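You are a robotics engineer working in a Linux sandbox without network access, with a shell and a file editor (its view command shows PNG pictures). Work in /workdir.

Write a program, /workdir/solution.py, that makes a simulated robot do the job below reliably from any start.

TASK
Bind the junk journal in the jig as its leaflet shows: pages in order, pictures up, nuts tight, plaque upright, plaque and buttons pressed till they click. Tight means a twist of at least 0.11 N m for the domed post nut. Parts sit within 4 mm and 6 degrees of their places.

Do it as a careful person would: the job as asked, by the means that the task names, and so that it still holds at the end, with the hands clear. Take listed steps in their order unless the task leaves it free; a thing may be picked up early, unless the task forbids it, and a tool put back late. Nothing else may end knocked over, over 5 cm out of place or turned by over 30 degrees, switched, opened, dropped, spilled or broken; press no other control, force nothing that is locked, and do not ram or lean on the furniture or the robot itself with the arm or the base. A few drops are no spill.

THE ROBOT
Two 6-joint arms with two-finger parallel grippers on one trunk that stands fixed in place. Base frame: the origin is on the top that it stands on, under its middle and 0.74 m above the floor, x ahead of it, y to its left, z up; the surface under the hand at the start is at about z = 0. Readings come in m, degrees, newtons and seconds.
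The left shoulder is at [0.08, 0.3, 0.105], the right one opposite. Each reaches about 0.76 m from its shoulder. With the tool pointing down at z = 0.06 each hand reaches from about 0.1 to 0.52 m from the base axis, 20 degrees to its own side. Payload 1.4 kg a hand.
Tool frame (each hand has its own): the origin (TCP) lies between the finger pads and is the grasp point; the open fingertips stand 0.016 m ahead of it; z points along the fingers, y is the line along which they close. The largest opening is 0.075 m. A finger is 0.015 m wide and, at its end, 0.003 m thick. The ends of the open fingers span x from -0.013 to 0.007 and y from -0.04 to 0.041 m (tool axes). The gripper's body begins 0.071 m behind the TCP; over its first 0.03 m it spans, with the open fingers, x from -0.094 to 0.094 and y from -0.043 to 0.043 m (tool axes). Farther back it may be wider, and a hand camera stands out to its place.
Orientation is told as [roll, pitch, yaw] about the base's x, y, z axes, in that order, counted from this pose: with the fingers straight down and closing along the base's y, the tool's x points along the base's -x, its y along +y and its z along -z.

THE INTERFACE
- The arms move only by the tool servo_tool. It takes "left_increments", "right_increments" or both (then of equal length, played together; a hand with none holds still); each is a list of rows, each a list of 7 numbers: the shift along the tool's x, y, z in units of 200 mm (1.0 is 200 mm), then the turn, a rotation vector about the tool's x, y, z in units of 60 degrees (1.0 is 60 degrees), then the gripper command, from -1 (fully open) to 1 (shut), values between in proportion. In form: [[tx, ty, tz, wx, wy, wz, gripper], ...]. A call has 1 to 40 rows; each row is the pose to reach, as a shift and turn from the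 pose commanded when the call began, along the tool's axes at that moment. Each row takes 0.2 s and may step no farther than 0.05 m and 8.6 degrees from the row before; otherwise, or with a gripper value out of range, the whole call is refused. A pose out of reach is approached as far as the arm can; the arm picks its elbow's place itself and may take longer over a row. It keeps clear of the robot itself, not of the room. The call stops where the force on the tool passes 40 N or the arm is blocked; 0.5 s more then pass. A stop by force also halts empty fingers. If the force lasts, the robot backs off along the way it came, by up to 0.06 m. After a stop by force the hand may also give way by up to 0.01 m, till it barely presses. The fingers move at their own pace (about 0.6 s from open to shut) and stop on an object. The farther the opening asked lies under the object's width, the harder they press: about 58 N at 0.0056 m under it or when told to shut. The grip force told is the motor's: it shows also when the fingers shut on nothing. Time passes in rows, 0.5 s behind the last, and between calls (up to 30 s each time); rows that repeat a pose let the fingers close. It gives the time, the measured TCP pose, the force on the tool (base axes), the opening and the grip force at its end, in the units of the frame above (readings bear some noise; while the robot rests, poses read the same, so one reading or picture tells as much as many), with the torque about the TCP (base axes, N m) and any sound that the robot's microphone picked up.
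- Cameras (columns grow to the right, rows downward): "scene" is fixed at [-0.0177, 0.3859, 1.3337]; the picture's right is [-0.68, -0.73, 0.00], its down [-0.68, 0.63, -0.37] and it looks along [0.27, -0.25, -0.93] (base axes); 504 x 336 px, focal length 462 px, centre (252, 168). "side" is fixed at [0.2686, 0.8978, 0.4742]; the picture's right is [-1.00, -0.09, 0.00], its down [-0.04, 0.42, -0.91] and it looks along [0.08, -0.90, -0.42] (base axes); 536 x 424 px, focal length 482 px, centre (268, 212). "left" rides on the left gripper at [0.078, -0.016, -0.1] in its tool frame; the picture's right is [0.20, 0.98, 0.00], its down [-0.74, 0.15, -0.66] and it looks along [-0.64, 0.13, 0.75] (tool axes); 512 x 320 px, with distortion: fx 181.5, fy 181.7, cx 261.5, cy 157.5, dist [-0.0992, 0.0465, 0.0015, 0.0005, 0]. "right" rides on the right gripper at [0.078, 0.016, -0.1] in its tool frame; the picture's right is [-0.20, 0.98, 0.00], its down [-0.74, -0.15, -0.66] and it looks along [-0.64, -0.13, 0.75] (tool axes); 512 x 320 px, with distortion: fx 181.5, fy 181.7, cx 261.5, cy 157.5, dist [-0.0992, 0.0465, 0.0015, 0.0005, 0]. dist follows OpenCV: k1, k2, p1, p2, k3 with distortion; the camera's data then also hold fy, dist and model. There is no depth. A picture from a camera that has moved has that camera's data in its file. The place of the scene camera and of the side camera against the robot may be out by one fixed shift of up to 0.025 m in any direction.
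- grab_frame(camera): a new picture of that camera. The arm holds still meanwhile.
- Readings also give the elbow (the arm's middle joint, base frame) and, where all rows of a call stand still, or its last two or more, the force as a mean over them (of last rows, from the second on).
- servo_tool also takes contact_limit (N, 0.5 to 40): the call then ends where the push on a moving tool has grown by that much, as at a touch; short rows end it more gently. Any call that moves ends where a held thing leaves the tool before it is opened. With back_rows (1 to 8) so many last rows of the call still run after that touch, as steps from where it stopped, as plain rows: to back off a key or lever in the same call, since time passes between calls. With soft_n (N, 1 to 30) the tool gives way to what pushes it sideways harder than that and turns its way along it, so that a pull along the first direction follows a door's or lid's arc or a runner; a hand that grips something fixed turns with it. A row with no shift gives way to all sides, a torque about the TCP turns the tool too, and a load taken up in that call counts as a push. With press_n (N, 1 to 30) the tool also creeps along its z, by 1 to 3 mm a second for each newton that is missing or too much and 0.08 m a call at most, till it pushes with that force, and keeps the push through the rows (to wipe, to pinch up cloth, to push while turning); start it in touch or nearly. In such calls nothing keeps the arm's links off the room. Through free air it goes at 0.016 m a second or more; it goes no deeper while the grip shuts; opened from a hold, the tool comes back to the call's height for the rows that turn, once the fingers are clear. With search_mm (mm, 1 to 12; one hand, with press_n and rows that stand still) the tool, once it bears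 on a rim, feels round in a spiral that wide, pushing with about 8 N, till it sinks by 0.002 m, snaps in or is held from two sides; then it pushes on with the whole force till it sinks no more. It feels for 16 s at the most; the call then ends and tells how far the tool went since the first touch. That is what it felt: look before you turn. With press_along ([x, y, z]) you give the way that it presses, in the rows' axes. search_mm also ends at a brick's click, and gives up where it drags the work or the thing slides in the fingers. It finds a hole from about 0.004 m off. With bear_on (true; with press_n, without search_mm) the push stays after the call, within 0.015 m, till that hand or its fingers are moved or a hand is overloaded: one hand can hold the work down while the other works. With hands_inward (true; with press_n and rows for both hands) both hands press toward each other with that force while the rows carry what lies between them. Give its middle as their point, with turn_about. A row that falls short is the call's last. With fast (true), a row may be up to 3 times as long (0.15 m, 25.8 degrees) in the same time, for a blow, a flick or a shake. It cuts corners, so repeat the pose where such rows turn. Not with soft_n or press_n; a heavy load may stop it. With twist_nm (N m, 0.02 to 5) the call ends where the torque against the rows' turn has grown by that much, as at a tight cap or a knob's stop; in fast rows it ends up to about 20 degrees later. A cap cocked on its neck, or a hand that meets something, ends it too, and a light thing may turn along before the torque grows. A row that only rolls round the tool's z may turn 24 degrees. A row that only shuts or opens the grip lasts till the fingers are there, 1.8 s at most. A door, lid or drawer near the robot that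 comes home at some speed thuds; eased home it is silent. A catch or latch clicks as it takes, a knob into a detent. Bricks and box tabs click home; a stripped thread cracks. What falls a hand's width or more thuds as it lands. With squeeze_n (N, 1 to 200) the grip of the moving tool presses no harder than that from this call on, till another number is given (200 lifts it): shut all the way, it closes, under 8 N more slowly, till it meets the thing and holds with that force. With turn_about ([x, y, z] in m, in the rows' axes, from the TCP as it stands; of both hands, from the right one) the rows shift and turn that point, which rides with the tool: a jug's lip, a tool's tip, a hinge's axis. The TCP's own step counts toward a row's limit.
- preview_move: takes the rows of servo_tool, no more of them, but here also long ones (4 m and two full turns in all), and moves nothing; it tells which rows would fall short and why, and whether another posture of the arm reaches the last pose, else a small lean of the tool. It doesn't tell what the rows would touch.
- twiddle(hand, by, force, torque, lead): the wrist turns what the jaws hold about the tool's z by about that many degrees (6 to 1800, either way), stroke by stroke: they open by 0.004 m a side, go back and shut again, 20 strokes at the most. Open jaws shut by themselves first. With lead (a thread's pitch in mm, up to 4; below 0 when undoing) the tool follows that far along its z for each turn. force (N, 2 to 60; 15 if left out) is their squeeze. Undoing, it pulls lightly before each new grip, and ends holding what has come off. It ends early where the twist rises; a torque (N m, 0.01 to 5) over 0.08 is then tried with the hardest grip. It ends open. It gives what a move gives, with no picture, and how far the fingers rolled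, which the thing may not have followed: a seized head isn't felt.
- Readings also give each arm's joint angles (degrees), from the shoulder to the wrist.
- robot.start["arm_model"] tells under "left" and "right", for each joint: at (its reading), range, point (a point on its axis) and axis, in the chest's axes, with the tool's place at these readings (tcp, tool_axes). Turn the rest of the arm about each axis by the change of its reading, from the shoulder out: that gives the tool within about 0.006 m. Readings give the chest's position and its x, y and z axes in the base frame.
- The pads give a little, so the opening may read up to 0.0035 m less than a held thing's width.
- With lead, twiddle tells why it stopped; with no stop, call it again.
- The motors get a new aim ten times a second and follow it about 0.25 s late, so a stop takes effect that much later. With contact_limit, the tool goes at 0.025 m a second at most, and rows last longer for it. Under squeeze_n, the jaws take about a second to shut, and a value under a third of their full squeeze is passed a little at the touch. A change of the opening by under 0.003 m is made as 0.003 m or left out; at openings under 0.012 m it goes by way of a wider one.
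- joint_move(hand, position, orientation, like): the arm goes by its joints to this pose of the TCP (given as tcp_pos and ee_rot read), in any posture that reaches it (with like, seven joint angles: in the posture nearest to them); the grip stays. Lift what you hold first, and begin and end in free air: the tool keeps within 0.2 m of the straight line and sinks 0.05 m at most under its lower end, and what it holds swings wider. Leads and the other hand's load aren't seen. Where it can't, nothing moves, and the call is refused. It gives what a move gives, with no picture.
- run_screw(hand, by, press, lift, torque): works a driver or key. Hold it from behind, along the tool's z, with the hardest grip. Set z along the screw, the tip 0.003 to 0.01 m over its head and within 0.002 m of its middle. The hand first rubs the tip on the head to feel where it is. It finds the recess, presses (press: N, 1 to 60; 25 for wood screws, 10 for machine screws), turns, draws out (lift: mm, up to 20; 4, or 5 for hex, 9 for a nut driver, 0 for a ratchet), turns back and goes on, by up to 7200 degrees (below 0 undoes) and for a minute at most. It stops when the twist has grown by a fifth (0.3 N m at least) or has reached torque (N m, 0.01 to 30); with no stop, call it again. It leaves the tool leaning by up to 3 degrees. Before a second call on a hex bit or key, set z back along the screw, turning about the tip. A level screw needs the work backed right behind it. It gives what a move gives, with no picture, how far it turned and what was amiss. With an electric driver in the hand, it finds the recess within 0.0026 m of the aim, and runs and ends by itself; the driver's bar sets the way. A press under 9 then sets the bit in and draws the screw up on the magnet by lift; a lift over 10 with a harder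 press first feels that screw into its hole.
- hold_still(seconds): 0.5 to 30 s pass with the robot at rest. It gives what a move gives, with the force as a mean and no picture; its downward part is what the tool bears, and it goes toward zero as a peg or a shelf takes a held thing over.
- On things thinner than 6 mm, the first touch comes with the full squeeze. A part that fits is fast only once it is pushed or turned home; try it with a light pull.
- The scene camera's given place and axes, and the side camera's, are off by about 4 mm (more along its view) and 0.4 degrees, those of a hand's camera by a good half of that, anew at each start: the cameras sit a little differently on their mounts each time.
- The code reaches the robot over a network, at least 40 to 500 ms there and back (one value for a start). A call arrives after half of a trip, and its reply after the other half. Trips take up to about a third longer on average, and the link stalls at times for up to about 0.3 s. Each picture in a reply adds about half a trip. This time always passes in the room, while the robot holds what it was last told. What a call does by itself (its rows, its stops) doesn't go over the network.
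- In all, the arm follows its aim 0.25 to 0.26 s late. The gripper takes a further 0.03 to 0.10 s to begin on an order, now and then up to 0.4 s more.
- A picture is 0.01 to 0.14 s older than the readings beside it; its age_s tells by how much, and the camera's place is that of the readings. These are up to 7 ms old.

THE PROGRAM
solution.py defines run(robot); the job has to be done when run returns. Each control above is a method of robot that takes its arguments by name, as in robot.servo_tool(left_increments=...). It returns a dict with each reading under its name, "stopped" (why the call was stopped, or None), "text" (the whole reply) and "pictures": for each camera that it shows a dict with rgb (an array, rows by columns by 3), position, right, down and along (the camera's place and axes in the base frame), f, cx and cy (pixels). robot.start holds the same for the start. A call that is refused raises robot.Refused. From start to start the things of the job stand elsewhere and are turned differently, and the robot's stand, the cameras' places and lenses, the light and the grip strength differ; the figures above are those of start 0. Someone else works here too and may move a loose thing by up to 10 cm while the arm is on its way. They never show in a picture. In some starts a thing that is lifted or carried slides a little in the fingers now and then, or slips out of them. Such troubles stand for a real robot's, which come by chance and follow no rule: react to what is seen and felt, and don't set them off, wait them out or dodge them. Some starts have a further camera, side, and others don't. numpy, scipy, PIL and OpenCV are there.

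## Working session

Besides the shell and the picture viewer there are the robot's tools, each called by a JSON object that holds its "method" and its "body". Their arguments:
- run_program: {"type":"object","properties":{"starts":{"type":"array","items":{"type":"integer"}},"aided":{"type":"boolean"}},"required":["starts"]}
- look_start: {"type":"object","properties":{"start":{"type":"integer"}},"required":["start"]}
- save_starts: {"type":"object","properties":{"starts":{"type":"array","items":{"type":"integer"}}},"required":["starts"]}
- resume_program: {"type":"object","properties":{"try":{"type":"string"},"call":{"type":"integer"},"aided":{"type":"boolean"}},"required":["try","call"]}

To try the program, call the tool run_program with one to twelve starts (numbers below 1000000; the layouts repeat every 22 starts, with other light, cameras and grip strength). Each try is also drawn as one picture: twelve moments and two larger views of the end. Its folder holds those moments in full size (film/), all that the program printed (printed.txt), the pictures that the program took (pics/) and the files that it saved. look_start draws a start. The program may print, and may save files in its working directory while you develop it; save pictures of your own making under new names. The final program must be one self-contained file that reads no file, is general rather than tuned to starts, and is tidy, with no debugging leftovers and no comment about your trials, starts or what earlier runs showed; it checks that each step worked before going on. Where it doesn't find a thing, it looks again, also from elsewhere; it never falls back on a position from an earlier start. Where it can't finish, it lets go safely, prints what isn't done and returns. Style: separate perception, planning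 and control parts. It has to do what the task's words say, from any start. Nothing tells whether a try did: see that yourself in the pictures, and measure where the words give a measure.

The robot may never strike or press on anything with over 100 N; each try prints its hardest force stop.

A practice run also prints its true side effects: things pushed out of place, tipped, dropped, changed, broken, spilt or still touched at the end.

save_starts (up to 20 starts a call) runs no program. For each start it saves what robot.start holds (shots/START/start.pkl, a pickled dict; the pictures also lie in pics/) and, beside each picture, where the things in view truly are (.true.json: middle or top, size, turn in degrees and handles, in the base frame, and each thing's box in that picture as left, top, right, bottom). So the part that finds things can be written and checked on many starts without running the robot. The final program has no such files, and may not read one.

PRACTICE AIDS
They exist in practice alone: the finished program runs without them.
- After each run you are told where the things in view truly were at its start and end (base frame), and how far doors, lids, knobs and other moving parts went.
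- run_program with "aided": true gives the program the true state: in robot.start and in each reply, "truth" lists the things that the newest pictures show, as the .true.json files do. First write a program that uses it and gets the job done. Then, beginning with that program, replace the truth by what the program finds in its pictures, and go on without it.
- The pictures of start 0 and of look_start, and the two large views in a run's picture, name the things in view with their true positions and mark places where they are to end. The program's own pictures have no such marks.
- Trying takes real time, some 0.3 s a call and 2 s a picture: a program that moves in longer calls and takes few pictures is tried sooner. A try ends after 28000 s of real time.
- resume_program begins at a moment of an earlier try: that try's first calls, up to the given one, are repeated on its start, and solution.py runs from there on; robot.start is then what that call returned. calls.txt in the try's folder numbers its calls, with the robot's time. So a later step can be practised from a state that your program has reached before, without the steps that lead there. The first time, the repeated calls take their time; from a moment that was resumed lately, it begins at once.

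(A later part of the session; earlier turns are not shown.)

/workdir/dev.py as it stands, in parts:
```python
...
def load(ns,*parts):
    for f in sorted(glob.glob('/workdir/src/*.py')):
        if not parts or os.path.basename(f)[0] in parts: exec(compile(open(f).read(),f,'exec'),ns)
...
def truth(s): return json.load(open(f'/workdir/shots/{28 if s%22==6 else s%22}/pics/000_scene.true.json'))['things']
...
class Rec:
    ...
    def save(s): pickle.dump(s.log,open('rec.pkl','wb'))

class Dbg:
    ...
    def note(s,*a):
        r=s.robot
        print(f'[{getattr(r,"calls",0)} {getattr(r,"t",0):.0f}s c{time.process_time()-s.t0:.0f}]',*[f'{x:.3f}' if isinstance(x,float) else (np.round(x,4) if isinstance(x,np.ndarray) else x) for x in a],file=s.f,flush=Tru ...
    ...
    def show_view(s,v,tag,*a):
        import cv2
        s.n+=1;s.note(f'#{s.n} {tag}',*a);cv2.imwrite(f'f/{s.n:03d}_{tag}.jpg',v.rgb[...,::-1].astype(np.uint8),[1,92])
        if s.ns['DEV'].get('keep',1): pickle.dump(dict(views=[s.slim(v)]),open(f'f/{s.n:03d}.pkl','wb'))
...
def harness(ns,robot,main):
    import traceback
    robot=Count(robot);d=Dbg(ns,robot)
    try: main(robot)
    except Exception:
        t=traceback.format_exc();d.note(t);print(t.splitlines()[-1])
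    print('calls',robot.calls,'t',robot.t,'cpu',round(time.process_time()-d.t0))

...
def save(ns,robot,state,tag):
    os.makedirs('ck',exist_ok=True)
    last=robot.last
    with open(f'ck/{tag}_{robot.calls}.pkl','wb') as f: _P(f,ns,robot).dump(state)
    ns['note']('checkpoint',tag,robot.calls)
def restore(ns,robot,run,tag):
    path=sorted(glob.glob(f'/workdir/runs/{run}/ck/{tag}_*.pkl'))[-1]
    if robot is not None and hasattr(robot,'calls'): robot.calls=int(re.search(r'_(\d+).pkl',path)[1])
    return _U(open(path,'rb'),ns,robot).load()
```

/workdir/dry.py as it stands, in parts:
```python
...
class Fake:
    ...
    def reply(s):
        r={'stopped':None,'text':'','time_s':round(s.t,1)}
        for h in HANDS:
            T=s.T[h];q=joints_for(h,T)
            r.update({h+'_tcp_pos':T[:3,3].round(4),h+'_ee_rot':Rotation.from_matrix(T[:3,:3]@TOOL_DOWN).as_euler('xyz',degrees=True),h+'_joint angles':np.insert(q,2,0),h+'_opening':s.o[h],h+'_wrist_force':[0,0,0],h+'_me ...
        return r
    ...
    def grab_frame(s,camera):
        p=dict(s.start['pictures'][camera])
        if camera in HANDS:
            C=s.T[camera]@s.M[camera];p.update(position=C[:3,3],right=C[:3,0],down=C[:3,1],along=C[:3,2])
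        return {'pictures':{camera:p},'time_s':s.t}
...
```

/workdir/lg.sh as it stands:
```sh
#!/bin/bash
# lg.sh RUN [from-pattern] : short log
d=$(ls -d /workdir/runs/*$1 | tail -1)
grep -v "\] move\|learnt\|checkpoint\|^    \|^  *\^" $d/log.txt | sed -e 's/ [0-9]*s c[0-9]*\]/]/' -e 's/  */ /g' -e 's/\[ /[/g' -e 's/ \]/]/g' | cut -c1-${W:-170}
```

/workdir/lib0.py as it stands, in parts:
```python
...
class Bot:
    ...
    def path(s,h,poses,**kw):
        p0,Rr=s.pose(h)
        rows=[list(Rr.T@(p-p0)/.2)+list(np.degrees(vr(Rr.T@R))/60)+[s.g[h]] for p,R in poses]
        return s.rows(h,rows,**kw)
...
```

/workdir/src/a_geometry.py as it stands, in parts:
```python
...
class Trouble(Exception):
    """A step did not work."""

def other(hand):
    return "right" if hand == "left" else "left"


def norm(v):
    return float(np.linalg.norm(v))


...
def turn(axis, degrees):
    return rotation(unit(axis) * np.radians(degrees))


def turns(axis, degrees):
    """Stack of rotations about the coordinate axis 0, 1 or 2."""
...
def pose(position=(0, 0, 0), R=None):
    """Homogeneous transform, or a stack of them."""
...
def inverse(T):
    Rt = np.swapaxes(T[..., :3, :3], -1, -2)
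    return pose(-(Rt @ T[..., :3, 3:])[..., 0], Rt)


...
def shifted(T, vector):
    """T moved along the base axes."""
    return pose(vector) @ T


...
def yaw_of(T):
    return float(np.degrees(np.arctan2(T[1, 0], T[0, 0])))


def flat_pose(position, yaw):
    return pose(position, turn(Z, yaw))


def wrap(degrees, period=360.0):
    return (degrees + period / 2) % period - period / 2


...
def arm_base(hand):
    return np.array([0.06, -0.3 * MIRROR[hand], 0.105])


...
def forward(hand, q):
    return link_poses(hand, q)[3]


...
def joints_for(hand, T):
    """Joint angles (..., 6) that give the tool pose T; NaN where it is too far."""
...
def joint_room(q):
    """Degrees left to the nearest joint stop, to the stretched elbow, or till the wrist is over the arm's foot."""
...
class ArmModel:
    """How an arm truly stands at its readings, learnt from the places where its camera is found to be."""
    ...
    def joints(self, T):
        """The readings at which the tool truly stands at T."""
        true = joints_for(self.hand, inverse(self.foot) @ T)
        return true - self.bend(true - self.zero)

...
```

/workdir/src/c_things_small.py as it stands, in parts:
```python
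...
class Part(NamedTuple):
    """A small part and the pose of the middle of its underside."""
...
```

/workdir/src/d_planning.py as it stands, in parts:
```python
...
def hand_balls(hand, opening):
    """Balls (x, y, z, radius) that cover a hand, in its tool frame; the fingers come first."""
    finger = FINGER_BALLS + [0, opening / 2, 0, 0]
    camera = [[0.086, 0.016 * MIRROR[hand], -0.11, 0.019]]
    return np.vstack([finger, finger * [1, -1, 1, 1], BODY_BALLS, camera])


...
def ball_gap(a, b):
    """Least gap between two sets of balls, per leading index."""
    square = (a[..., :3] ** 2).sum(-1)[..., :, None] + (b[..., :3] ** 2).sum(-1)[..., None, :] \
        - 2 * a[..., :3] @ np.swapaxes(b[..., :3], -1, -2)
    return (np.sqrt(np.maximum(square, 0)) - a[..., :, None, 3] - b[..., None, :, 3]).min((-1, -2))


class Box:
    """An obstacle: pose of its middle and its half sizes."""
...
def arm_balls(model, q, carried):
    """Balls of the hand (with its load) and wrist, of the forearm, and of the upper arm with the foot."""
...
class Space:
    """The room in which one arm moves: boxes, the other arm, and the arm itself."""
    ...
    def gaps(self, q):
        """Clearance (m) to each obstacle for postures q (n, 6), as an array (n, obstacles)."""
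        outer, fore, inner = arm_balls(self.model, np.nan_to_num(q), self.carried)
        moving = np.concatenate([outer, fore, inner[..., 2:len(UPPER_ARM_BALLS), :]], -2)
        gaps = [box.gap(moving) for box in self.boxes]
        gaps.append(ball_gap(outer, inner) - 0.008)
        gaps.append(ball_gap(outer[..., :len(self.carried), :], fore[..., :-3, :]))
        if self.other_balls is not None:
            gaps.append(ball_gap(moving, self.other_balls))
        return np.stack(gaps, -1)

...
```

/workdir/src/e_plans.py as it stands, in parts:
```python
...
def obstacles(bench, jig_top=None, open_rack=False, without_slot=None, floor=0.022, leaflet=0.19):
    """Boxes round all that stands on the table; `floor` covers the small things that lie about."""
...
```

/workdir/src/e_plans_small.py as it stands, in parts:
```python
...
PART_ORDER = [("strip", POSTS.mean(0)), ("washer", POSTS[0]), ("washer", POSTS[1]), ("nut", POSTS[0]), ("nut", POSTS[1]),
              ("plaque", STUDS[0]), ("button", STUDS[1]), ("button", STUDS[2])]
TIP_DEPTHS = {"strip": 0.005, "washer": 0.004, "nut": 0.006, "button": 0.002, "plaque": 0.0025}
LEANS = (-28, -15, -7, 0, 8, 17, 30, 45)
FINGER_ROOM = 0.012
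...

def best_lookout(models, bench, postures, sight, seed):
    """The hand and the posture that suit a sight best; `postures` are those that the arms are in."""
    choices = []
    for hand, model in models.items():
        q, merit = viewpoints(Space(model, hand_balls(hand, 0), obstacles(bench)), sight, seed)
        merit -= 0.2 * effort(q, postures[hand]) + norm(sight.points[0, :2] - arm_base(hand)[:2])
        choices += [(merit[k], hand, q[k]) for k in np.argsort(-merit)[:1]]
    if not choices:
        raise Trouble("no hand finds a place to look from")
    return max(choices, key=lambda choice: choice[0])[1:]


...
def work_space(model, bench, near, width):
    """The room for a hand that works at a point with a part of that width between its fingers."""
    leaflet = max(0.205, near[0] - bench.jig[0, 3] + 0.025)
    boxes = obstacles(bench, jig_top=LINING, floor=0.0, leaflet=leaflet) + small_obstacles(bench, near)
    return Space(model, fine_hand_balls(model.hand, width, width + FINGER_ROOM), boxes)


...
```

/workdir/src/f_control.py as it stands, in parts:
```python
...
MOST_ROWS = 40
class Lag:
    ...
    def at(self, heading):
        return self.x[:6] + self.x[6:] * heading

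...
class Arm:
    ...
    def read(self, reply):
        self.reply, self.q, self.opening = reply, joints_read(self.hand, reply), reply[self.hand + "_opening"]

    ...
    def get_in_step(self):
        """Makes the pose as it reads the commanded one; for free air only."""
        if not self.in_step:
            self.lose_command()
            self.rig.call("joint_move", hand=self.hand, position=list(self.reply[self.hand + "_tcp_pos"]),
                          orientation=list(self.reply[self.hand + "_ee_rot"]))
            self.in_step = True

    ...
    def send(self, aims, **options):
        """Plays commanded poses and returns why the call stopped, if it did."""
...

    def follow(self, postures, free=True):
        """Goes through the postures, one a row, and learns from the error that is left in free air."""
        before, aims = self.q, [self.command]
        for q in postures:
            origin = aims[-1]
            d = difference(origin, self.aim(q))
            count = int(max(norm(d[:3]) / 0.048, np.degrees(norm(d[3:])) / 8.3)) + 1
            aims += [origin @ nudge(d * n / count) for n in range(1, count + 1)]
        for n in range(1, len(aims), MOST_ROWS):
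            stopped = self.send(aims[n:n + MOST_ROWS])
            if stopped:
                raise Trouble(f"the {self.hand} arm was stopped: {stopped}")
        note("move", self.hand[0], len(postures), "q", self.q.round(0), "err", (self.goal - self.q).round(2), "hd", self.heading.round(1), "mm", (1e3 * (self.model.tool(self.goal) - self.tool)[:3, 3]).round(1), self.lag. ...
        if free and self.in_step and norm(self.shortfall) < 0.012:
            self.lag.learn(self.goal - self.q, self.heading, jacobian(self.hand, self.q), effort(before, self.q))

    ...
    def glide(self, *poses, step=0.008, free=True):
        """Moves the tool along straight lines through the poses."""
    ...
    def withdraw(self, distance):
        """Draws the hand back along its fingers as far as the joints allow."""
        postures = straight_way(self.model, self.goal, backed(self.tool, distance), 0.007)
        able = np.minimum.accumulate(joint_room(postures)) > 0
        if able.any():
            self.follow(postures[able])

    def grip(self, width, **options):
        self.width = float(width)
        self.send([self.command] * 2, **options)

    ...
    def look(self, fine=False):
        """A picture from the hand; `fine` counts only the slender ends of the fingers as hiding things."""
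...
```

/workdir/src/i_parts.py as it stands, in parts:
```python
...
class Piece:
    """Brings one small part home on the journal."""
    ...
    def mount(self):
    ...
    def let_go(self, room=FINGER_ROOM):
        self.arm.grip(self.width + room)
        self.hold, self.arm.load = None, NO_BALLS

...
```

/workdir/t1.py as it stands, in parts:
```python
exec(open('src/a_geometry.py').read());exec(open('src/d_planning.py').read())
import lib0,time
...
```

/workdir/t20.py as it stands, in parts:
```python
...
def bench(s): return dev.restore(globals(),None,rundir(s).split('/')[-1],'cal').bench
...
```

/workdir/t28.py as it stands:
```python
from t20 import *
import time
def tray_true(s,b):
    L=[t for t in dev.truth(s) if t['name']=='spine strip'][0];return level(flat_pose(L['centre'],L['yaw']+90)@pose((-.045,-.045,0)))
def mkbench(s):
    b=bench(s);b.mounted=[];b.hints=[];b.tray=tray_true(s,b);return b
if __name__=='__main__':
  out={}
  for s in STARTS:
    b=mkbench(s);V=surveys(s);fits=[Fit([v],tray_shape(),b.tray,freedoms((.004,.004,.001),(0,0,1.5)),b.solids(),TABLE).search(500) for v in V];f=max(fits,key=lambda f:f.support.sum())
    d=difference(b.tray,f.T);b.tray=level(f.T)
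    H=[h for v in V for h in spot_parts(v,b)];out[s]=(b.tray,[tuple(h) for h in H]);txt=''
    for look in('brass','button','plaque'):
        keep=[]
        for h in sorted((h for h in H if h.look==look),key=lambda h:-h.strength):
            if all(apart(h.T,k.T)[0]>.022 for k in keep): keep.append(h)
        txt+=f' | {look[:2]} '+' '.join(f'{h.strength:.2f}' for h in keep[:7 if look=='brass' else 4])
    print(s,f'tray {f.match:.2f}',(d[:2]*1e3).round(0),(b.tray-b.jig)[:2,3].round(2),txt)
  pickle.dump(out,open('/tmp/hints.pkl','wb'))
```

View /workdir/v/a.png

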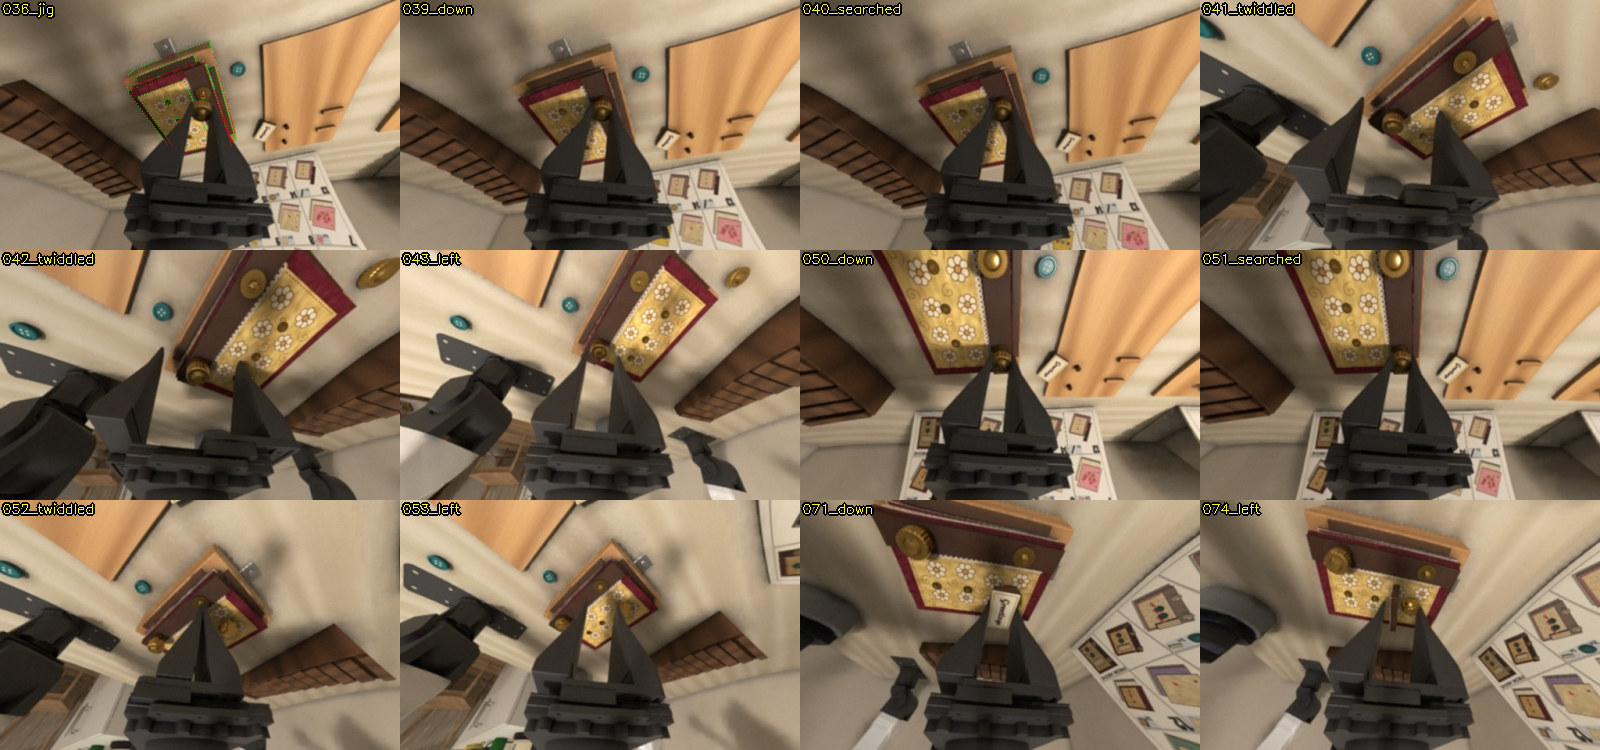

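```bash
cd /workdir; ls runs/020_start33/ck; tail -3 runs/020_start33/replies.txt | cut -c1-700; grep -n "move" runs/020_start33/log.txt | tail -2 | cut -c1-150; python -c "
import dev;print(dev.truth(3)[-1])"
cat > solution.py <<'E'
import os;os.environ['OPENBLAS_NUM_THREADS']='1'
import sys;sys.path.insert(0,'/workdir')
import dev,pickle,traceback
DEV={}
dev.load(globals());cv2.setNumThreads(1)
def under(p): return ((p.arm.tool@inverse(p.hold)-p.seat)[:3,3]*1e3).round(1)
def true(p,word='post nut'):
    r=p.place.rig.robot.grab_frame(camera=p.arm.hand)
    return [(t.get('middle'),[v for k,v in t.items() if 'turn' in k]) for t in r.get('truth',[]) if word in t['name'] and t['middle'][2]>.05]
def FM(arm): return arm.reply[arm.hand+'_wrist_force'],arm.reply[arm.hand+'_wrist_torque']
def stir(p,at,low,enough):
    arm=p.arm
    for radius in (0,.0012,.002,.003,.004):
        circle=[radius*turn(Z,a)@Y for a in range(0,405,45) if radius]
        arm.glide(*(shifted(at(low),d) for d in (*circle,0*X)),step=.0015,free=False);note('stirred',radius,under(p),FM(arm),true(p))
        if (arm.tool@inverse(p.hold))[2,3]<enough: return True
def fit_on(p,at,rim,seat):
    arm=p.arm;z=seat[2,3]
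    arm.glide(at(rim+.008),step=.005);arm.glide(at(rim+.002),step=.002);note('above',under(p),true(p))
    if p.kind=='nut':
        stir(p,at,rim-.005,rim-.0022)
        def tool(a,h): return shifted(seat@flat_pose(0*X,a),(h-z)*Z)@p.hold
        angles=np.arange(-180,181,5);q=arm.model.joints(np.array([tool(a,z) for a in angles]))
        ok=angles[joint_room(q)>10];note(ok,q[joint_room(q)>10][[0,-1]].round())
        hi=0
        while hi+5 in ok: hi+=5
        lo=0
        while lo-5 in ok: lo-=5
        h=(arm.tool@inverse(p.hold))[2,3];a=0
        arm.grip(0,squeeze_n=12);note('squeeze',arm.opening,arm.reply[arm.hand+'_gripper_force'])
        for n in range(12):
            for a0,a1 in((a,(a+lo)/2),((a+lo)/2,lo)):
                arm.glide(*(tool(b,h-.002) for b in np.linspace(a0,a1,int((a0-a1)/7)+2)[1:]),step=.02,free=False)
                note('turned',n,a1,under(p),'lag',(arm.goal-arm.q).round(1),FM(arm),true(p))
            h=max((arm.tool@inverse(p.hold))[2,3],z) if n<1 else max(h-.0004,z)
            arm.grip(p.width+.008)
            arm.glide(*(tool(b,h) for b in np.linspace(lo,hi,int((hi-lo)/7)+2)[1:]),step=.02,free=False);a=hi
            arm.grip(0);arm.grip(0);note(' back',under(p),arm.opening,arm.reply[arm.hand+'_gripper_force'],true(p))
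        show_view(arm.look(),'done')
    arm.grip(p.width+.008,squeeze_n=200);p.let_go(.008);arm.withdraw(.04);arm.get_in_step();show_view(arm.look(),'left')
DEV['fit_on']=fit_on
def main(robot):
    p=dev.restore(globals(),robot,'020_start33','held3')
    p.fit_on()
def run(robot): dev.harness(globals(),robot,main)
E
```

```text
held0_627.pkl
held1_648.pkl
held2_671.pkl
held3_706.pkl
held4_737.pkl
held5_801.pkl
p0_616.pkl
p1_636.pkl
p2_659.pkl
p3_693.pkl
p4_722.pkl
p5_751.pkl
p6_815.pkl
820 servo_tool left {'left_increments': 33} t 2122.0 stop None p [0.1362, 0.3541, 0.0707] F [2.2, 0.5, 0.6] M [0.09, 0.03, 0.03] o 0.032 0.1 []
822 servo_tool left {'left_increments': 4} t 2124.3 stop None p [0.1367, 0.357, 0.0408] F [0.7, -0.4, 2.0] M [0.01, 0.04, 0.02] o 0.032 0.0 []
823 servo_tool left {'left_increments': 6} t 2126.4 stop None p [0.1367, 0.3575, 0.0243] F [0.7, 0.4, 1.1] M [-0.03, 0.1, 0.05] o 0.032 0.0 ["left hand out of reach, approached as far as the arm can: row 6 (row 6: the arm would meet the robot's body; short by 0.005 m and 0.0 degrees)"]
244:[820 2122s c52] move l 33 q [-48. -30. 139.  73.  89.  25.] err [-0.01  0.71 -0.33  0.42  0.05 -0.16] hd [-1. -1.  1.  1. -1. -1.] mm [-0.7 -0.3  
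246:[822 2124s c53] move l 4 q [-49. -27. 145.  65.  89.  25.] err [ 0.09 -0.66  0.15  0.27 -0.    0.19] hd [-1.  1.  1. -1. -1. -1.] mm [-0.5 -1.   0
{'name': 'snap button', 'centre': [0.162, 0.076, 0.004], 'size': [0.021, 0.021, 0.008], 'yaw': -50.0, 'tilt': 0, 'foot_top_z': [0.0, 0.008], 'box': [247, 229, 257, 239]}
```

{"method": "resume_program", "body": {"try": "020_start33", "call": 706, "aided": true}}

```text
start 33: the program ran to its end; ended at 1681 s after 5 calls; force stops 0; side effects: jj nut1 is still touched; picture: runs/021_start33/film.png
truly, at the start (base frame, m): blue card page middle [0.326, -0.123, 0.098], turned -80.0 degrees; ledger page middle [0.176, -0.15, 0.074], turned -80.0 degrees; red card page middle [0.402, -0.11, 0.11], turned -80.0 degrees; green card page middle [0.276, -0.132, 0.09], turned -80.0 degrees; ledger page middle [0.201, -0.146, 0.078], turned -80.0 degrees; pink card page middle [0.376, -0.114, 0.106], turned -80.0 degrees; ledger page middle [0.226, -0.141, 0.082], turned -80.0 degrees; yellow card page middle [0.301, -0.128, 0.094], turned -80.0 degrees; purple card page middle [0.351, -0.119, 0.102], turned -80.0 degrees; ledger page middle [0.251, -0.137, 0.086], turned -80.0 degrees; front cover middle [0.426, -0.105, 0.117], turned -80.0 degrees; spine strip middle [0.383, 0.381, 0.018], turned -92.0 degrees; brass washer middle [0.42, 0.299, 0.018], turned 88.0 degrees; brass washer middle [0.375, 0.301, 0.018], turned 88.0 degrees; domed post nut middle [0.384, 0.057, 0.009], turned 167.0 degrees; snap button middle [0.131, 0.366, 0.004], turned -175.0 degrees
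truly, at the end (base frame, m): blue card page middle [0.269, 0.143, 0.045], turned -90.0 degrees; yellow card page middle [0.27, 0.143, 0.051], turned -90.0 degrees; front cover middle [0.269, 0.141, 0.057], turned -89.0 degrees; spine strip middle [0.269, 0.178, 0.06], turned -89.0 degrees; brass washer middle [0.23, 0.179, 0.063], turned 147.0 degrees; brass washer middle [0.309, 0.179, 0.063], turned 163.0 degrees; domed post nut middle [0.384, 0.057, 0.009], turned 167.0 degrees; snap button middle [0.131, 0.366, 0.004], turned -175.0 degrees; domed post nut middle [0.229, 0.178, 0.081], turned -35.0 degrees; snap button middle [0.238, 0.231, 0.004], turned 159.0 degrees; title plaque middle [0.375, 0.259, 0.011], turned -25.0 degrees; back cover middle [0.269, 0.141, 0.056], turned -90.0 degrees; findings board middle [0.336, 0.338, 0.011], turned -92.0 degrees; page rack middle [0.296, -0.128, 0.034], turned -80.0 degrees; knurled thumb nut middle [0.218, 0.512, 0.015], turned 90.0 degrees; journal leaflet middle [0.596, 0.175, 0.133], turned -89.0 degrees
KeyError: 'middle'
calls 711 t 1680.7 cpu 0
```

```bash
cd /workdir; sed -i "s/return \[(t.get('middle').*/return [(t['centre'],t['yaw'],t['tilt']) for t in r.get('truth',[]) if word in t['name'] and t['centre'][2]>.05]/" solution.py; grep -n "centre" solution.py
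```

```text
9:    return [(t['centre'],t['yaw'],t['tilt']) for t in r.get('truth',[]) if word in t['name'] and t['centre'][2]>.05]
```

{"method": "resume_program", "body": {"try": "020_start33", "call": 706, "aided": true}}

```text
start 33: the program ran to its end; ended at 2131 s after 133 calls; force stops 0; side effects: none; picture: runs/022_start33/film.png
truly, at the start (base frame, m): blue card page middle [0.326, -0.123, 0.098], turned -80.0 degrees; ledger page middle [0.176, -0.15, 0.074], turned -80.0 degrees; red card page middle [0.402, -0.11, 0.11], turned -80.0 degrees; green card page middle [0.276, -0.132, 0.09], turned -80.0 degrees; ledger page middle [0.201, -0.146, 0.078], turned -80.0 degrees; pink card page middle [0.376, -0.114, 0.106], turned -80.0 degrees; ledger page middle [0.226, -0.141, 0.082], turned -80.0 degrees; yellow card page middle [0.301, -0.128, 0.094], turned -80.0 degrees; purple card page middle [0.351, -0.119, 0.102], turned -80.0 degrees; ledger page middle [0.251, -0.137, 0.086], turned -80.0 degrees; front cover middle [0.426, -0.105, 0.117], turned -80.0 degrees; spine strip middle [0.383, 0.381, 0.018], turned -92.0 degrees; brass washer middle [0.42, 0.299, 0.018], turned 88.0 degrees; brass washer middle [0.375, 0.301, 0.018], turned 88.0 degrees; domed post nut middle [0.384, 0.057, 0.009], turned 167.0 degrees; snap button middle [0.131, 0.366, 0.004], turned -175.0 degrees
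truly, at the end (base frame, m): blue card page middle [0.269, 0.143, 0.045], turned -90.0 degrees; ledger page middle [0.27, 0.142, 0.045], turned -90.0 degrees; red card page middle [0.269, 0.142, 0.046], turned -91.0 degrees; ledger page middle [0.268, 0.143, 0.048], turned -90.0 degrees; pink card page middle [0.27, 0.143, 0.049], turned -90.0 degrees; ledger page middle [0.268, 0.143, 0.05], turned -90.0 degrees; yellow card page middle [0.27, 0.143, 0.051], turned -90.0 degrees; purple card page middle [0.269, 0.142, 0.052], turned -90.0 degrees; front cover middle [0.27, 0.14, 0.057], turned -90.0 degrees; spine strip middle [0.27, 0.178, 0.06], turned -90.0 degrees; brass washer middle [0.229, 0.178, 0.063], turned 146.0 degrees; brass washer middle [0.309, 0.179, 0.063], turned 159.0 degrees; domed post nut middle [0.384, 0.057, 0.009], turned 167.0 degrees; snap button middle [0.131, 0.366, 0.004], turned -175.0 degrees; domed post nut middle [0.23, 0.178, 0.072], turned -34.0 degrees; snap button middle [0.238, 0.231, 0.004], turned 159.0 degrees
calls 839 t 2130.6 cpu 4
```

```bash
cd /workdir; W=200 ./lg.sh 022_start33
```

```text
[708] #1 jig match 0.31/593 d [0.2 0.7 -0.4] [0.1 0.1 0.2]
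[708] #2 held_nut match 0.41/24 d [-0.2 -0.5 0.1] [-0. -0. 0.] tilt 0.350
[708] #3 pin match 0.06/16 d [0. -0. 0.] [0. 0. 0.]
[711] above [0.5 -0.4 8.8] [([0.23, 0.178, 0.081], -35.0, 0)]
[713] stirred 0 [0.6 -0. 4.] ([2.2, -1.0, 5.4], [-0.09, -0.01, 0.01]) [([0.23, 0.178, 0.077], -35.0, 0)]
[713] [-120 -115 -110 -105 -100 -95 -90 -85 -80 -75 -70 -65 -60 -55 -50 -45 -40 -35 -30 -25 -20 -15 -10 -5 0 5 10 15 20 25 30 35 40
 45 50 55 60 65 70 75 80 85 90 95 100 105 110 115] [[45. -14. 126. 70. 89. -106.]
 [23. -15. 127. 71. 88. 107.]]
[714] squeeze 0.019 13.000
[716] turned 0 -60.000 [-0. -0.5 3.9] lag [0.1 0.5 0.1 -0.1 0.2 -0.1] ([3.0, -3.0, 1.8], [-0.02, 0.03, 0.08]) [([0.23, 0.178, 0.077], -91.0, 0)]
[718] turned 0 -120 [0.2 1.3 3.6] lag [0.3 0.3 0.1 -0.3 -0. -0.2] ([1.2, -1.5, 1.4], [-0.07, 0.08, 0.1]) [([0.23, 0.178, 0.077], -151.0, 0)]
[724] back [0.2 1. 5.4] 0.019 13.000 [([0.229, 0.178, 0.077], -150.0, 0)]
[726] turned 1 -2.500 [0.1 -0.4 4.7] lag [0.1 0.4 0.4 -0.4 0.2 -0.4] ([-1.0, 0.3, 1.3], [0.04, 0.03, 0.04]) [([0.229, 0.178, 0.076], 93.0, 0)]
[728] turned 1 -120 [0.8 1.7 4.1] lag [0.2 0.4 0.2 -0.4 -0.3 -0.1] ([1.4, -3.3, 2.0], [-0.04, -0.03, 0.05]) [([0.231, 0.178, 0.076], -24.0, 0)]
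[734] back [0.5 0.7 4.2] 0.019 13.100 [([0.23, 0.178, 0.076], -24.0, 0)]
[736] turned 2 -2.500 [-0.1 -0.3 3.9] lag [0.2 0.2 0.4 -0.5 0.3 -0.5] ([-2.0, 0.5, 0.4], [0.08, -0.08, 0.06]) [([0.23, 0.178, 0.076], -139.0, 0)]
[738] turned 2 -120 [0.7 1.6 3.4] lag [0.2 0.1 0.4 -0.5 -0.3 -0.4] ([2.1, -3.0, 1.8], [-0.09, 0.04, 0.05]) [([0.23, 0.178, 0.076], 103.0, 0)]
[744] back [0. 0.8 4.3] 0.019 13.600 [([0.229, 0.178, 0.076], 103.0, 0)]
[746] turned 3 -2.500 [-0.2 -0.2 3.5] lag [0.2 0.3 0.3 -0.4 0.3 -0.2] ([-1.8, 1.0, 2.3], [-0.01, -0.05, 0.05]) [([0.229, 0.178, 0.075], -13.0, 0)]
[748] turned 3 -120 [0.9 1.9 3.1] lag [0.1 0.4 0.1 -0.3 -0.5 -0.3] ([1.4, -2.8, 2.8], [-0.06, 0.02, 0.05]) [([0.23, 0.178, 0.075], -129.0, 0)]
[754] back [0.9 0.7 4.] 0.019 13.500 [([0.23, 0.178, 0.075], -129.0, 0)]
[756] turned 4 -2.500 [0. -0.4 3.4] lag [0.1 0.1 0.6 -0.6 0.2 -0.2] ([-2.9, 2.1, 0.7], [-0.15, -0.01, 0.1]) [([0.23, 0.178, 0.075], 114.0, 0)]
[758] turned 4 -120 [1.1 2.1 3.1] lag [0.2 0.6 0.1 -0.3 -0.5 -0.2] ([2.5, -2.9, 1.9], [0.07, 0.07, 0.06]) [([0.23, 0.178, 0.075], -5.0, 0)]
[764] back [0.5 0.9 3.1] 0.019 13.800 [([0.23, 0.178, 0.075], -4.0, 0)]
[766] turned 5 -2.500 [-0. -0.2 2.3] lag [0.3 0.2 0.3 -0.4 0.3 -0.4] ([-3.0, 1.7, -1.3], [0.02, 0.0, 0.1]) [([0.23, 0.178, 0.074], -119.0, 0)]
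[768] turned 5 -120 [0.7 1.9 1.8] lag [0.2 0.4 0.1 -0.3 -0.3 -0.] ([0.9, -1.4, 0.6], [-0.05, -0.03, 0.05]) [([0.23, 0.178, 0.074], 125.0, 0)]
[774] back [0.8 0.4 3.1] 0.019 13.700 [([0.23, 0.178, 0.074], 125.0, 0)]
[776] turned 6 -2.500 [0.1 -0.1 2.4] lag [0.3 0.3 0.4 -0.5 0.4 -0.1] ([-3.5, 2.4, 1.4], [-0.12, 0.01, 0.06]) [([0.23, 0.178, 0.074], 6.0, 0)]
[778] turned 6 -120 [1.1 2.2 1.7] lag [0.4 0.3 0.2 -0.4 -0.3 0.3] ([-0.9, -1.3, 1.9], [-0.1, -0.06, 0.06]) [([0.231, 0.178, 0.074], -112.0, 0)]
[784] back [0.3 1.3 2.1] 0.019 12.900 [([0.23, 0.178, 0.074], -112.0, 0)]
[786] turned 7 -2.500 [0.5 -0.6 1.2] lag [0.2 0.5 0.1 -0. 0.3 -0.2] ([-1.1, 1.1, 1.3], [-0.04, 0.0, 0.06]) [([0.23, 0.178, 0.073], 132.0, 0)]
[788] turned 7 -120 [0.3 1.6 0.4] lag [0.4 0.5 -0.1 -0.1 -0. 0.2] ([1.3, -3.2, 0.9], [-0.01, 0.01, 0.08]) [([0.231, 0.178, 0.073], 16.0, 0)]
[794] back [1.3 0.8 2.5] 0.018 12.400 [([0.23, 0.178, 0.073], 16.0, 0)]
[796] turned 8 -2.500 [0.5 -0.3 2.] lag [0.2 0.3 0.5 -0.4 0.2 -0.4] ([-1.1, 2.3, 1.5], [0.0, 0.11, 0.07]) [([0.23, 0.178, 0.073], -101.0, 0)]
[798] turned 8 -120 [0.8 1.9 1.7] lag [0.4 0.7 0.1 -0.4 -0.1 0.3] ([0.9, -3.5, 1.8], [0.08, 0.03, 0.07]) [([0.231, 0.178, 0.072], 140.0, 0)]
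[804] back [0.3 1.5 1.6] 0.019 14.300 [([0.229, 0.178, 0.073], 143.0, 0)]
[806] turned 9 -2.500 [0.3 -0.6 0.5] lag [0.3 0.5 0.1 -0.1 0.4 -0.3] ([-0.3, 0.6, 2.3], [0.07, -0.06, 0.07]) [([0.229, 0.178, 0.072], 31.0, 0)]
[808] turned 9 -120 [-0.3 0.8 0.1] lag [-0. 0.5 0. -0.1 -0.1 -1.2] ([0.8, -1.1, 2.4], [-0.06, 0.0, 0.14]) [([0.231, 0.178, 0.072], -34.0, 0)]
[814] back [0.4 1.3 1.] 0.019 13.400 [([0.23, 0.178, 0.072], -33.0, 0)]
[816] turned 10 -2.500 [2.1 -1.1 -1.] lag [0.2 0.1 0.3 0.2 0.1 -0.3] ([-1.4, 1.4, -1.0], [-0.03, 0.01, 0.04]) [([0.23, 0.178, 0.072], -35.0, 0)]
[818] turned 10 -120 [-0.7 1.1 -1.5] lag [0.4 -0. 0.2 -0.3 0.4 -0.7] ([1.0, -1.3, 1.5], [-0.1, -0.03, 0.16]) [([0.23, 0.178, 0.072], -35.0, 0)]
[824] back [0.3 1.2 0.8] 0.019 13.200 [([0.23, 0.178, 0.072], -34.0, 0)]
[826] turned 11 -2.500 [2.2 -1. -1.2] lag [0.2 0.2 0.1 0.4 0.1 -0.2] ([0.7, -0.3, 1.0], [-0.02, 0.09, 0.07]) [([0.23, 0.178, 0.072], -35.0, 0)]
[828] turned 11 -120 [-0.7 1.1 -1.3] lag [0.3 0.1 0.1 -0.3 0.3 -0.9] ([0.6, -2.0, 0.7], [-0.1, -0.04, 0.14]) [([0.23, 0.178, 0.072], -35.0, 0)]
[834] back [0.3 1.4 0.] 0.019 13.300 [([0.23, 0.178, 0.072], -34.0, 0)]
[835] #4 done
[839] #5 left
```

```bash
cd /workdir
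grep -h "out of reach" runs/0{09,10,11,12,13,14,15,16,17,18,19,20}*/replies.txt | sed -e 's/.*servo_tool \([a-z]*\).* p \(\[[^]]*\]\).*(\(row [^)]*\)).*/\1 \2 \3/' | cut -c1-150
cat > t37.py <<'E'
import dev;DEV={};dev.load(globals())
m=ArmModel('left',np.eye(4))
q=np.array([-49,-27,145,65,89,25.])
T=forward('left',q);print(T[:3,3])
for z in (.0408,.0243,.019):
    T2=T.copy();T2[:3,3]=[.1367,.3575,z];q2=joints_for('left',T2)
    outer,fore,inner=arm_balls(m,q2,hand_balls('left',.032))
    D=np.linalg.norm(outer[:,None,:3]-inner[None,:,:3],axis=-1)-outer[:,None,3]-inner[None,:,3]
    print(z,q2.round(),D.min(0).round(3),D.argmin(0),len(outer))
print(hand_balls('left',.032)[26:])
E
python t37.py
```

```text
left [0.1687, -0.152, 0.2048] row 3: the arm would meet the other arm; short by 0.008 m and 0.0 degrees
left [0.3031, 0.0751, 0.2387] row 24: joint 4 at its end (1 is at the shoulder
right [0.2178, -0.1881, 0.1445] row 2: the arm would meet the robot's body; short by 0.003 m and 0.0 degrees
right [0.2097, 0.3131, 0.1548] row 1: the arm would meet the other arm; short by 0.009 m and 1.0 degrees
right [0.2426, 0.3037, 0.1681] row 5: the arm would meet the other arm; short by 0.009 m and 1.0 degrees
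right [0.2536, 0.2981, 0.1644] row 2: the arm would meet the other arm; short by 0.014 m and 1.0 degrees
right [0.2464, 0.3021, 0.1271] row 22: the arm would meet the other arm; short by 0.005 m and 2.0 degrees
right [0.2391, 0.3184, 0.1092] row 1: the arm would meet the other arm; short by 0.005 m and 0.0 degrees
left [0.1367, 0.3575, 0.0243] row 6: the arm would meet the robot's body; short by 0.005 m and 0.0 degrees
[0.1367 0.3555 0.0407]
0.0408 [-50. -27. 145.  65.  89.  24.] [0.018 0.017 0.032 0.061 0.097 0.137 0.042 0.041] [31 38 39 39 39 39  0  4] 43
0.0243 [-50. -25. 148.  60.  89.  24.] [0.015 0.014 0.038 0.07  0.109 0.146 0.041 0.038] [38 38 39 39 39 40  2 10] 43
0.019 [-50. -25. 149.  59.  89.  24.] [0.012 0.014 0.04  0.074 0.112 0.145 0.04  0.037] [38 38 39 39 39 40  2 10] 43
[[-0.075 -0.024 -0.083  0.019]
 [-0.075  0.024 -0.083  0.019]
 [-0.04  -0.024 -0.083  0.019]
 [-0.04   0.024 -0.083  0.019]
 [-0.005 -0.024 -0.083  0.019]
 [-0.005  0.024 -0.083  0.019]
 [-0.044  0.    -0.11   0.032]
 [-0.044  0.    -0.14   0.031]
 [-0.044  0.    -0.17   0.033]
 [-0.083  0.    -0.105  0.018]
 [ 0.     0.    -0.122  0.011]
 [ 0.027  0.    -0.12   0.011]
 [ 0.054  0.    -0.117  0.012]
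 [ 0.086 -0.016 -0.11   0.019]]grep: runs/009*/replies.txt: No such file or directory
```

```bash
cd /workdir; for f in $(grep -l "would meet" runs/01[3-7]*/replies.txt); do n=$(grep "would meet" $f | head -1 | cut -d' ' -f1); d=$(dirname $f); echo $d $n $(grep "would meet" $f | head -1 | sed -e 's/.*increments.: \([0-9]*\).* p \(\[[^]]*\]\).*hand out of reach, approached as far as the arm can: \(.\{0,60\}\).*/\1 \2 \3/'); awk -v n=$n -F'[][ ]' '/ move l /{if($2<n)l=$0} / move r /{if($2<n)r=$0} END{print substr(l,1,70);print substr(r,1,70)}' $d/log.txt; grep -A14 Traceback $d/log.txt | grep "in " | tail -5 | sed 's/.*in //' | tr '\n' ' '; echo; done; ls runs/016_start9/ runs/016_start9/pics | head -30; tail -3 runs/016_start9/replies.txt | cut -c1-400; grep "move" runs/016_start9/log.txt | tail -3 | cut -c1-100
```

```text
runs/013_start25 94 12 [0.1687, -0.152, 0.2048] row 3 (row 3: the arm would meet the other arm; short by 0.0
[93 260s c12] move l 6 q [ 80.  -2. 135. -39.  98.   1.] err [-0.16 -0
[68 204s c11] move r 34 q [ 51.  35.  58.  53.  78. 106.] err [ 0.14  
harness run bind pass_on glide 
runs/014_start26 218 2 [0.2178, -0.1881, 0.1445] row 2 (row 2: the arm would meet the robot's body; short by
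[213 424s c19] move l 5 q [ -1. -14. 154.   2.  23.  32.] err [-0.2  -
[216 434s c20] move r 36 q [ -6. -40. 138.  61.  31. -54.] err [-0.37 
harness main bind pick glide 
runs/016_start10 61 5 [0.2097, 0.3131, 0.1548] row 1 (row 1: the arm would meet the other arm; short by 0.0
[59 162s c19] move l 16 q [ 32. -35.  85.  80.  91.   1.] err [-1.57  
[53 150s c17] move r 32 q [ 7. 20. 88. 53. 63. 85.] err [ 0.04  0.05 -

runs/016_start8 62 28 [0.2464, 0.3021, 0.1271] row 22 (row 22: the arm would meet the other arm; short by 0
[61 160s c22] move l 18 q [-17. -35.  85.  80.  89.  -1.] err [ 1.68 -
[51 135s c17] move r 29 q [48. 16. 93. 71. 45. 31.] err [-0.04 -0.02  

runs/017_start17 83 3 [0.2391, 0.3184, 0.1092] row 1 (row 1: the arm would meet the other arm; short by 0.0
[81 237s c20] move l 15 q [ 14. -35.  85.  80.  90.  -1.] err [ 0.96 -
[46 129s c11] move r 19 q [  0. -20. 100.  65.  90.   0.] err [-0.19  

runs/016_start9/:
calls.txt
f
film
film.png
log.txt
pics
printed.txt
replies.txt
solution.py

runs/016_start9/pics:
000_left.json
000_left.png
000_right.json
000_right.png
000_scene.json
000_scene.png
000_side.json
000_side.png
013_left.json
013_left.png
015_left.json
015_left.png
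019_left.json
019_left.png
021_left.json
021_left.png
024_left.json
024_left.png
32 servo_tool right {'right_increments': 8} t 77.8 stop None p [0.4052, 0.142, 0.1127] F [-3.8, -4.5, -1.9] M [0.01, -0.01, -0.07] o 0.0 36.8 []
34 servo_tool right {'right_increments': 40} t 87.1 stop None p [0.4323, 0.119, 0.1537] F [1.3, 0.5, 1.4] M [0.0, 0.01, 0.04] o 0.0 37.2 []
36 servo_tool right {'right_increments': 11} t 91.3 stop stopped in row 11 (right hand): the arm was blocked; the commanded pose is now the measured one p [0.3121, 0.1756, 0.1101] F [-0.9, -2.7, -1.7] M [-0.03, 0.0, -0.01] o 0.0 37.6 ['stops so far: 1', 'stopped in row 11 (right hand): the arm was blocked; the commanded pose is now the measured one']
[30 75s c9] move r 11 q [  57.   18.  107.    1.   92. -101.] err [ 0.06 -0.09  0.21 -0.13  0.34  0.
[32 78s c10] move r 8 q [  51.   42.   55.   59.   73. -109.] err [-0.13  0.5  -0.13  0.26 -0.39  0.
[34 87s c11] move r 40 q [ 45.  53.  25.  81.  94. 112.] err [ 0.08 -0.32  0.46 -0.02  0.24  0.13] h
```

```bash
cd /workdir; python - <<'E'
import re
def sub(p,a,b,cnt=1):
    s=open(p).read();assert a in s,(p,a);open(p,'w').write(s.replace(a,b,cnt))
sub('src/d_planning.py','ball_gap(outer, inner) - 0.008','ball_gap(outer, inner) - 0.016')
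sub('src/e_plans_small.py','"washer": 0.004,','"washer": 0.0035,')
sub('src/e_plans_small.py','''def best_lookout(''','''def home_box(hand):
    """The room round an arm's foot, which it can't leave to the other arm."""
    return Box(pose(arm_base(hand)), (0.13, 0.11, 0.3))


def best_lookout(''')
sub('src/e_plans_small.py','Space(model, hand_balls(hand, 0), obstacles(bench))','Space(model, hand_balls(hand, 0), [*obstacles(bench), home_box(other(hand))])')
sub('src/e_plans_small.py','''width + FINGER_ROOM), boxes)''','''width + FINGER_ROOM), [*boxes, home_box(other(model.hand))])''')
s=open('src/e_plans_small.py').read()
s+='''

def stirring(seat, radius, twist):
    """Poses once round a small circle about the seat and back to it, with turns to and fro of up to `twist` degrees."""
    angles = range(0, 405, 45) if radius else ()
    return [*(seat @ flat_pose(radius * turn(Z, angle) @ Y, twist * np.sin(np.radians(2 * angle))) for angle in angles), seat]


def stroke_angles(model, bench, seat, hold, width):
    """The turns of a nut, falling from the greatest to the least, through which the hand can follow it from `seat`."""
    angles = np.arange(240, -241, -8)
    space = work_space(model, bench, seat[:3, 3], width)
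    q = model.joints(shifted(seat @ pose(R=turns(2, angles)), 0.004 * Z) @ hold)
    able = (joint_room(q) > 6) & (space.gaps(q).min(1) > 0) | (angles == 0)
    able[1:] &= ~(np.abs(np.diff(q, axis=0)).max(1) > 20)
    stretches = ndimage.label(able)[0]
    return angles[stretches == stretches[angles == 0]]
'''
open('src/e_plans_small.py','w').write(s)
sub('src/f_control.py','def follow(self, postures, free=True):','def follow(self, postures, free=True, **options):')
sub('src/f_control.py','''            stopped = self.send(aims[n:n + MOST_ROWS])
            if stopped:
                raise Trouble(f"the {self.hand} arm was stopped: {stopped}")''','''            stopped = self.send(aims[n:n + MOST_ROWS], **options)
            if stopped:
                raise Stop(f"the {self.hand} arm was stopped: {stopped}")''')
sub('src/a_geometry.py','''def other(hand):''','''class Stop(Trouble):
    """The robot ended a move early."""


def other(hand):''')
E
cat > solution.py <<'E'
import os;os.environ['OPENBLAS_NUM_THREADS']='1'
import sys;sys.path.insert(0,'/workdir')
import dev,pickle,traceback
DEV={}
dev.load(globals());cv2.setNumThreads(1)
def under(p): return ((p.arm.tool@inverse(p.hold)-p.seat)[:3,3]*1e3).round(1)
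def true(p):
    word={'nut':'post nut'}.get(p.kind,p.kind)
    r=p.place.rig.robot.grab_frame(camera=p.arm.hand)
    return [(t['centre'],t['yaw'],t['tilt']) for t in r.get('truth',[]) if word in t['name'] and t['centre'][2]>.05]
def FM(arm): return arm.reply[arm.hand+'_wrist_force'],arm.reply[arm.hand+'_wrist_torque']
def stir(p,seat,low,enough,radii=(0,.0012,.002,.003,.004)):
    arm=p.arm
    for radius in radii:
        arm.glide(*(shifted(T,(low-T[2,3])*Z)@p.hold for T in stirring(seat,radius,0)),step=.0025,free=False);note('stirred',radius,under(p),FM(arm))
        if (arm.tool@inverse(p.hold))[2,3]<enough: return True
def fit_on(p,at,rim,seat):
    arm=p.arm;z=seat[2,3]
    if p.kind=='nut':
        arm.glide(at(rim+.008),step=.005);arm.glide(at(rim+.002),step=.002);note('above',under(p))
        stir(p,seat,rim-.005,rim-.0019)
        angles=stroke_angles(arm.model,p.bench,seat,p.hold,p.width);note(angles[[0,-1]])
        def way(A,h): return arm.model.joints(shifted(seat@pose(R=turns(2,A)),(h-z)*Z)@p.hold)
        h=z+.003;A=angles[angles<0];arm.grip(0,squeeze_n=30)
        for n in range(13):
            try: arm.follow(way(A,h),False,twist_nm=.15)
            except Stop as e: note('stop',e,under(p),FM(arm),true(p));break
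            note('turned',n,under(p),FM(arm),arm.reply[arm.hand+'_gripper_force'])
            h=max(h-.0008*8*len(A)/360,z+.001)
            arm.grip(p.width+.008);arm.follow(way(angles[-2::-1],h),False);arm.grip(0);A=angles[1:]
        for squeeze,tw in((35,.15),(200,.2),(200,1)):
            arm.grip(p.width+.008);arm.get_in_step()
            a=wrap(yaw_of(inverse(seat)@arm.tool@inverse(p.hold)));b=np.clip(a+24,angles[-1]+24,angles[0])
            arm.follow(way(np.linspace(a,b,4),h),False);arm.grip(0,squeeze_n=squeeze);note('regrip',a,b,FM(arm),arm.reply[arm.hand+'_gripper_force'])
            try: arm.follow(way(b-np.arange(1,21),h),False,twist_nm=tw);note('no stop',FM(arm))
            except Stop as e: note('stop',e,FM(arm))
            note(wrap(yaw_of(inverse(seat)@arm.tool@inverse(p.hold))),true(p))
    else:
        off=.003*X*(p.kind=='button' and len(p.bench.mounted)==5)
        arm.glide(shifted(at(rim+.008),off),step=.005);arm.glide(shifted(at(rim+.002),off),step=.002);note('above',under(p),true(p))
        arm.glide(shifted(at(z-.002),off),step=.002,free=False);note('down',under(p),FM(arm),true(p))
        if off.any():
            stir(p,seat,z-.002,0,(0,.0012,.002));note(true(p))
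        for beyond in(.006,.012,.02,.03):
            try: arm.glide(at(z-beyond),step=.003,free=False)
            except Stop as e: note(e);break
            note('pushed',beyond,under(p),FM(arm),true(p))
            if 'click' in arm.reply['text']: note(arm.reply['text'][-200:]);break
        arm.glide(at(z),step=.005,free=False)
    arm.grip(p.width+.008,squeeze_n=200);p.let_go(.008);arm.withdraw(.04);arm.get_in_step();show_view(arm.look(),'left');note(true(p))
DEV['fit_on']=fit_on
def main(robot):
    p=dev.restore(globals(),robot,'020_start33','held3');place,lookout,b=p.place,p.lookout,p.bench
    DEV['checkpoint']=lambda p:dev.save(globals(),robot,p,f'held{len(b.mounted)}')
    p.fit_on();b.mounted.append(Part('nut',p.seat))
    for kind,spot in PART_ORDER[5:]:
        dev.save(globals(),robot,lookout,f'p{len(b.mounted)}')
        Piece(place,lookout,kind,spot).mount()
def run(robot): dev.harness(globals(),robot,main)
E
timeout 500 python t32.py 2>&1 | tail -30 | cut -c1-200
```

```text
0 s:l-3(0.8) w:l-3(0.7) w:l-3(0.6) n:l3(0.8) n:l3(0.5) p:l2a0L8(0.8) b:l2(0.6) b:l2(0.7) 10s
1 s:l-3(0.8) w:l-3(0.7) w:l-3(0.7) n:l3(0.9) n:l3(0.8) p:l2a0L8(0.9) b:r2a0L8(0.9) b:l2(0.8) 11s
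Traceback (most recent call last):
  File "/workdir/t32.py", line 23, in <module>
    for part,(kind,spot) in zip(parts_of(s,b),PART_ORDER):
                                ~~~~~~~~^^^^^
  File "/workdir/t32.py", line 17, in parts_of
    if d[0]==s and d[2]=='s' and norm((d[4]-h.T)[:2,3])<.015: T=[f for f in locate_lying(d[3],b,'nut',h.T) if tilt_of(f.T)>5][0].T;break
                                                                            ~~~~~~~~~~~~^^^^^^^^^^^^^^^^^^
TypeError: 'Fit' object is not iterable
```

```bash
cd /workdir; sed -i "s/T=\[f for f in locate_lying(d\[3\],b,'nut',h.T) if tilt_of(f.T)>5\]\[0\].T/T=locate_lying(d[3],b,'nut',h.T).T/" t32.py; (OPENBLAS_NUM_THREADS=1 nohup python t32.py > t32.out 2>&1 &)
```

```text
(no output)
```

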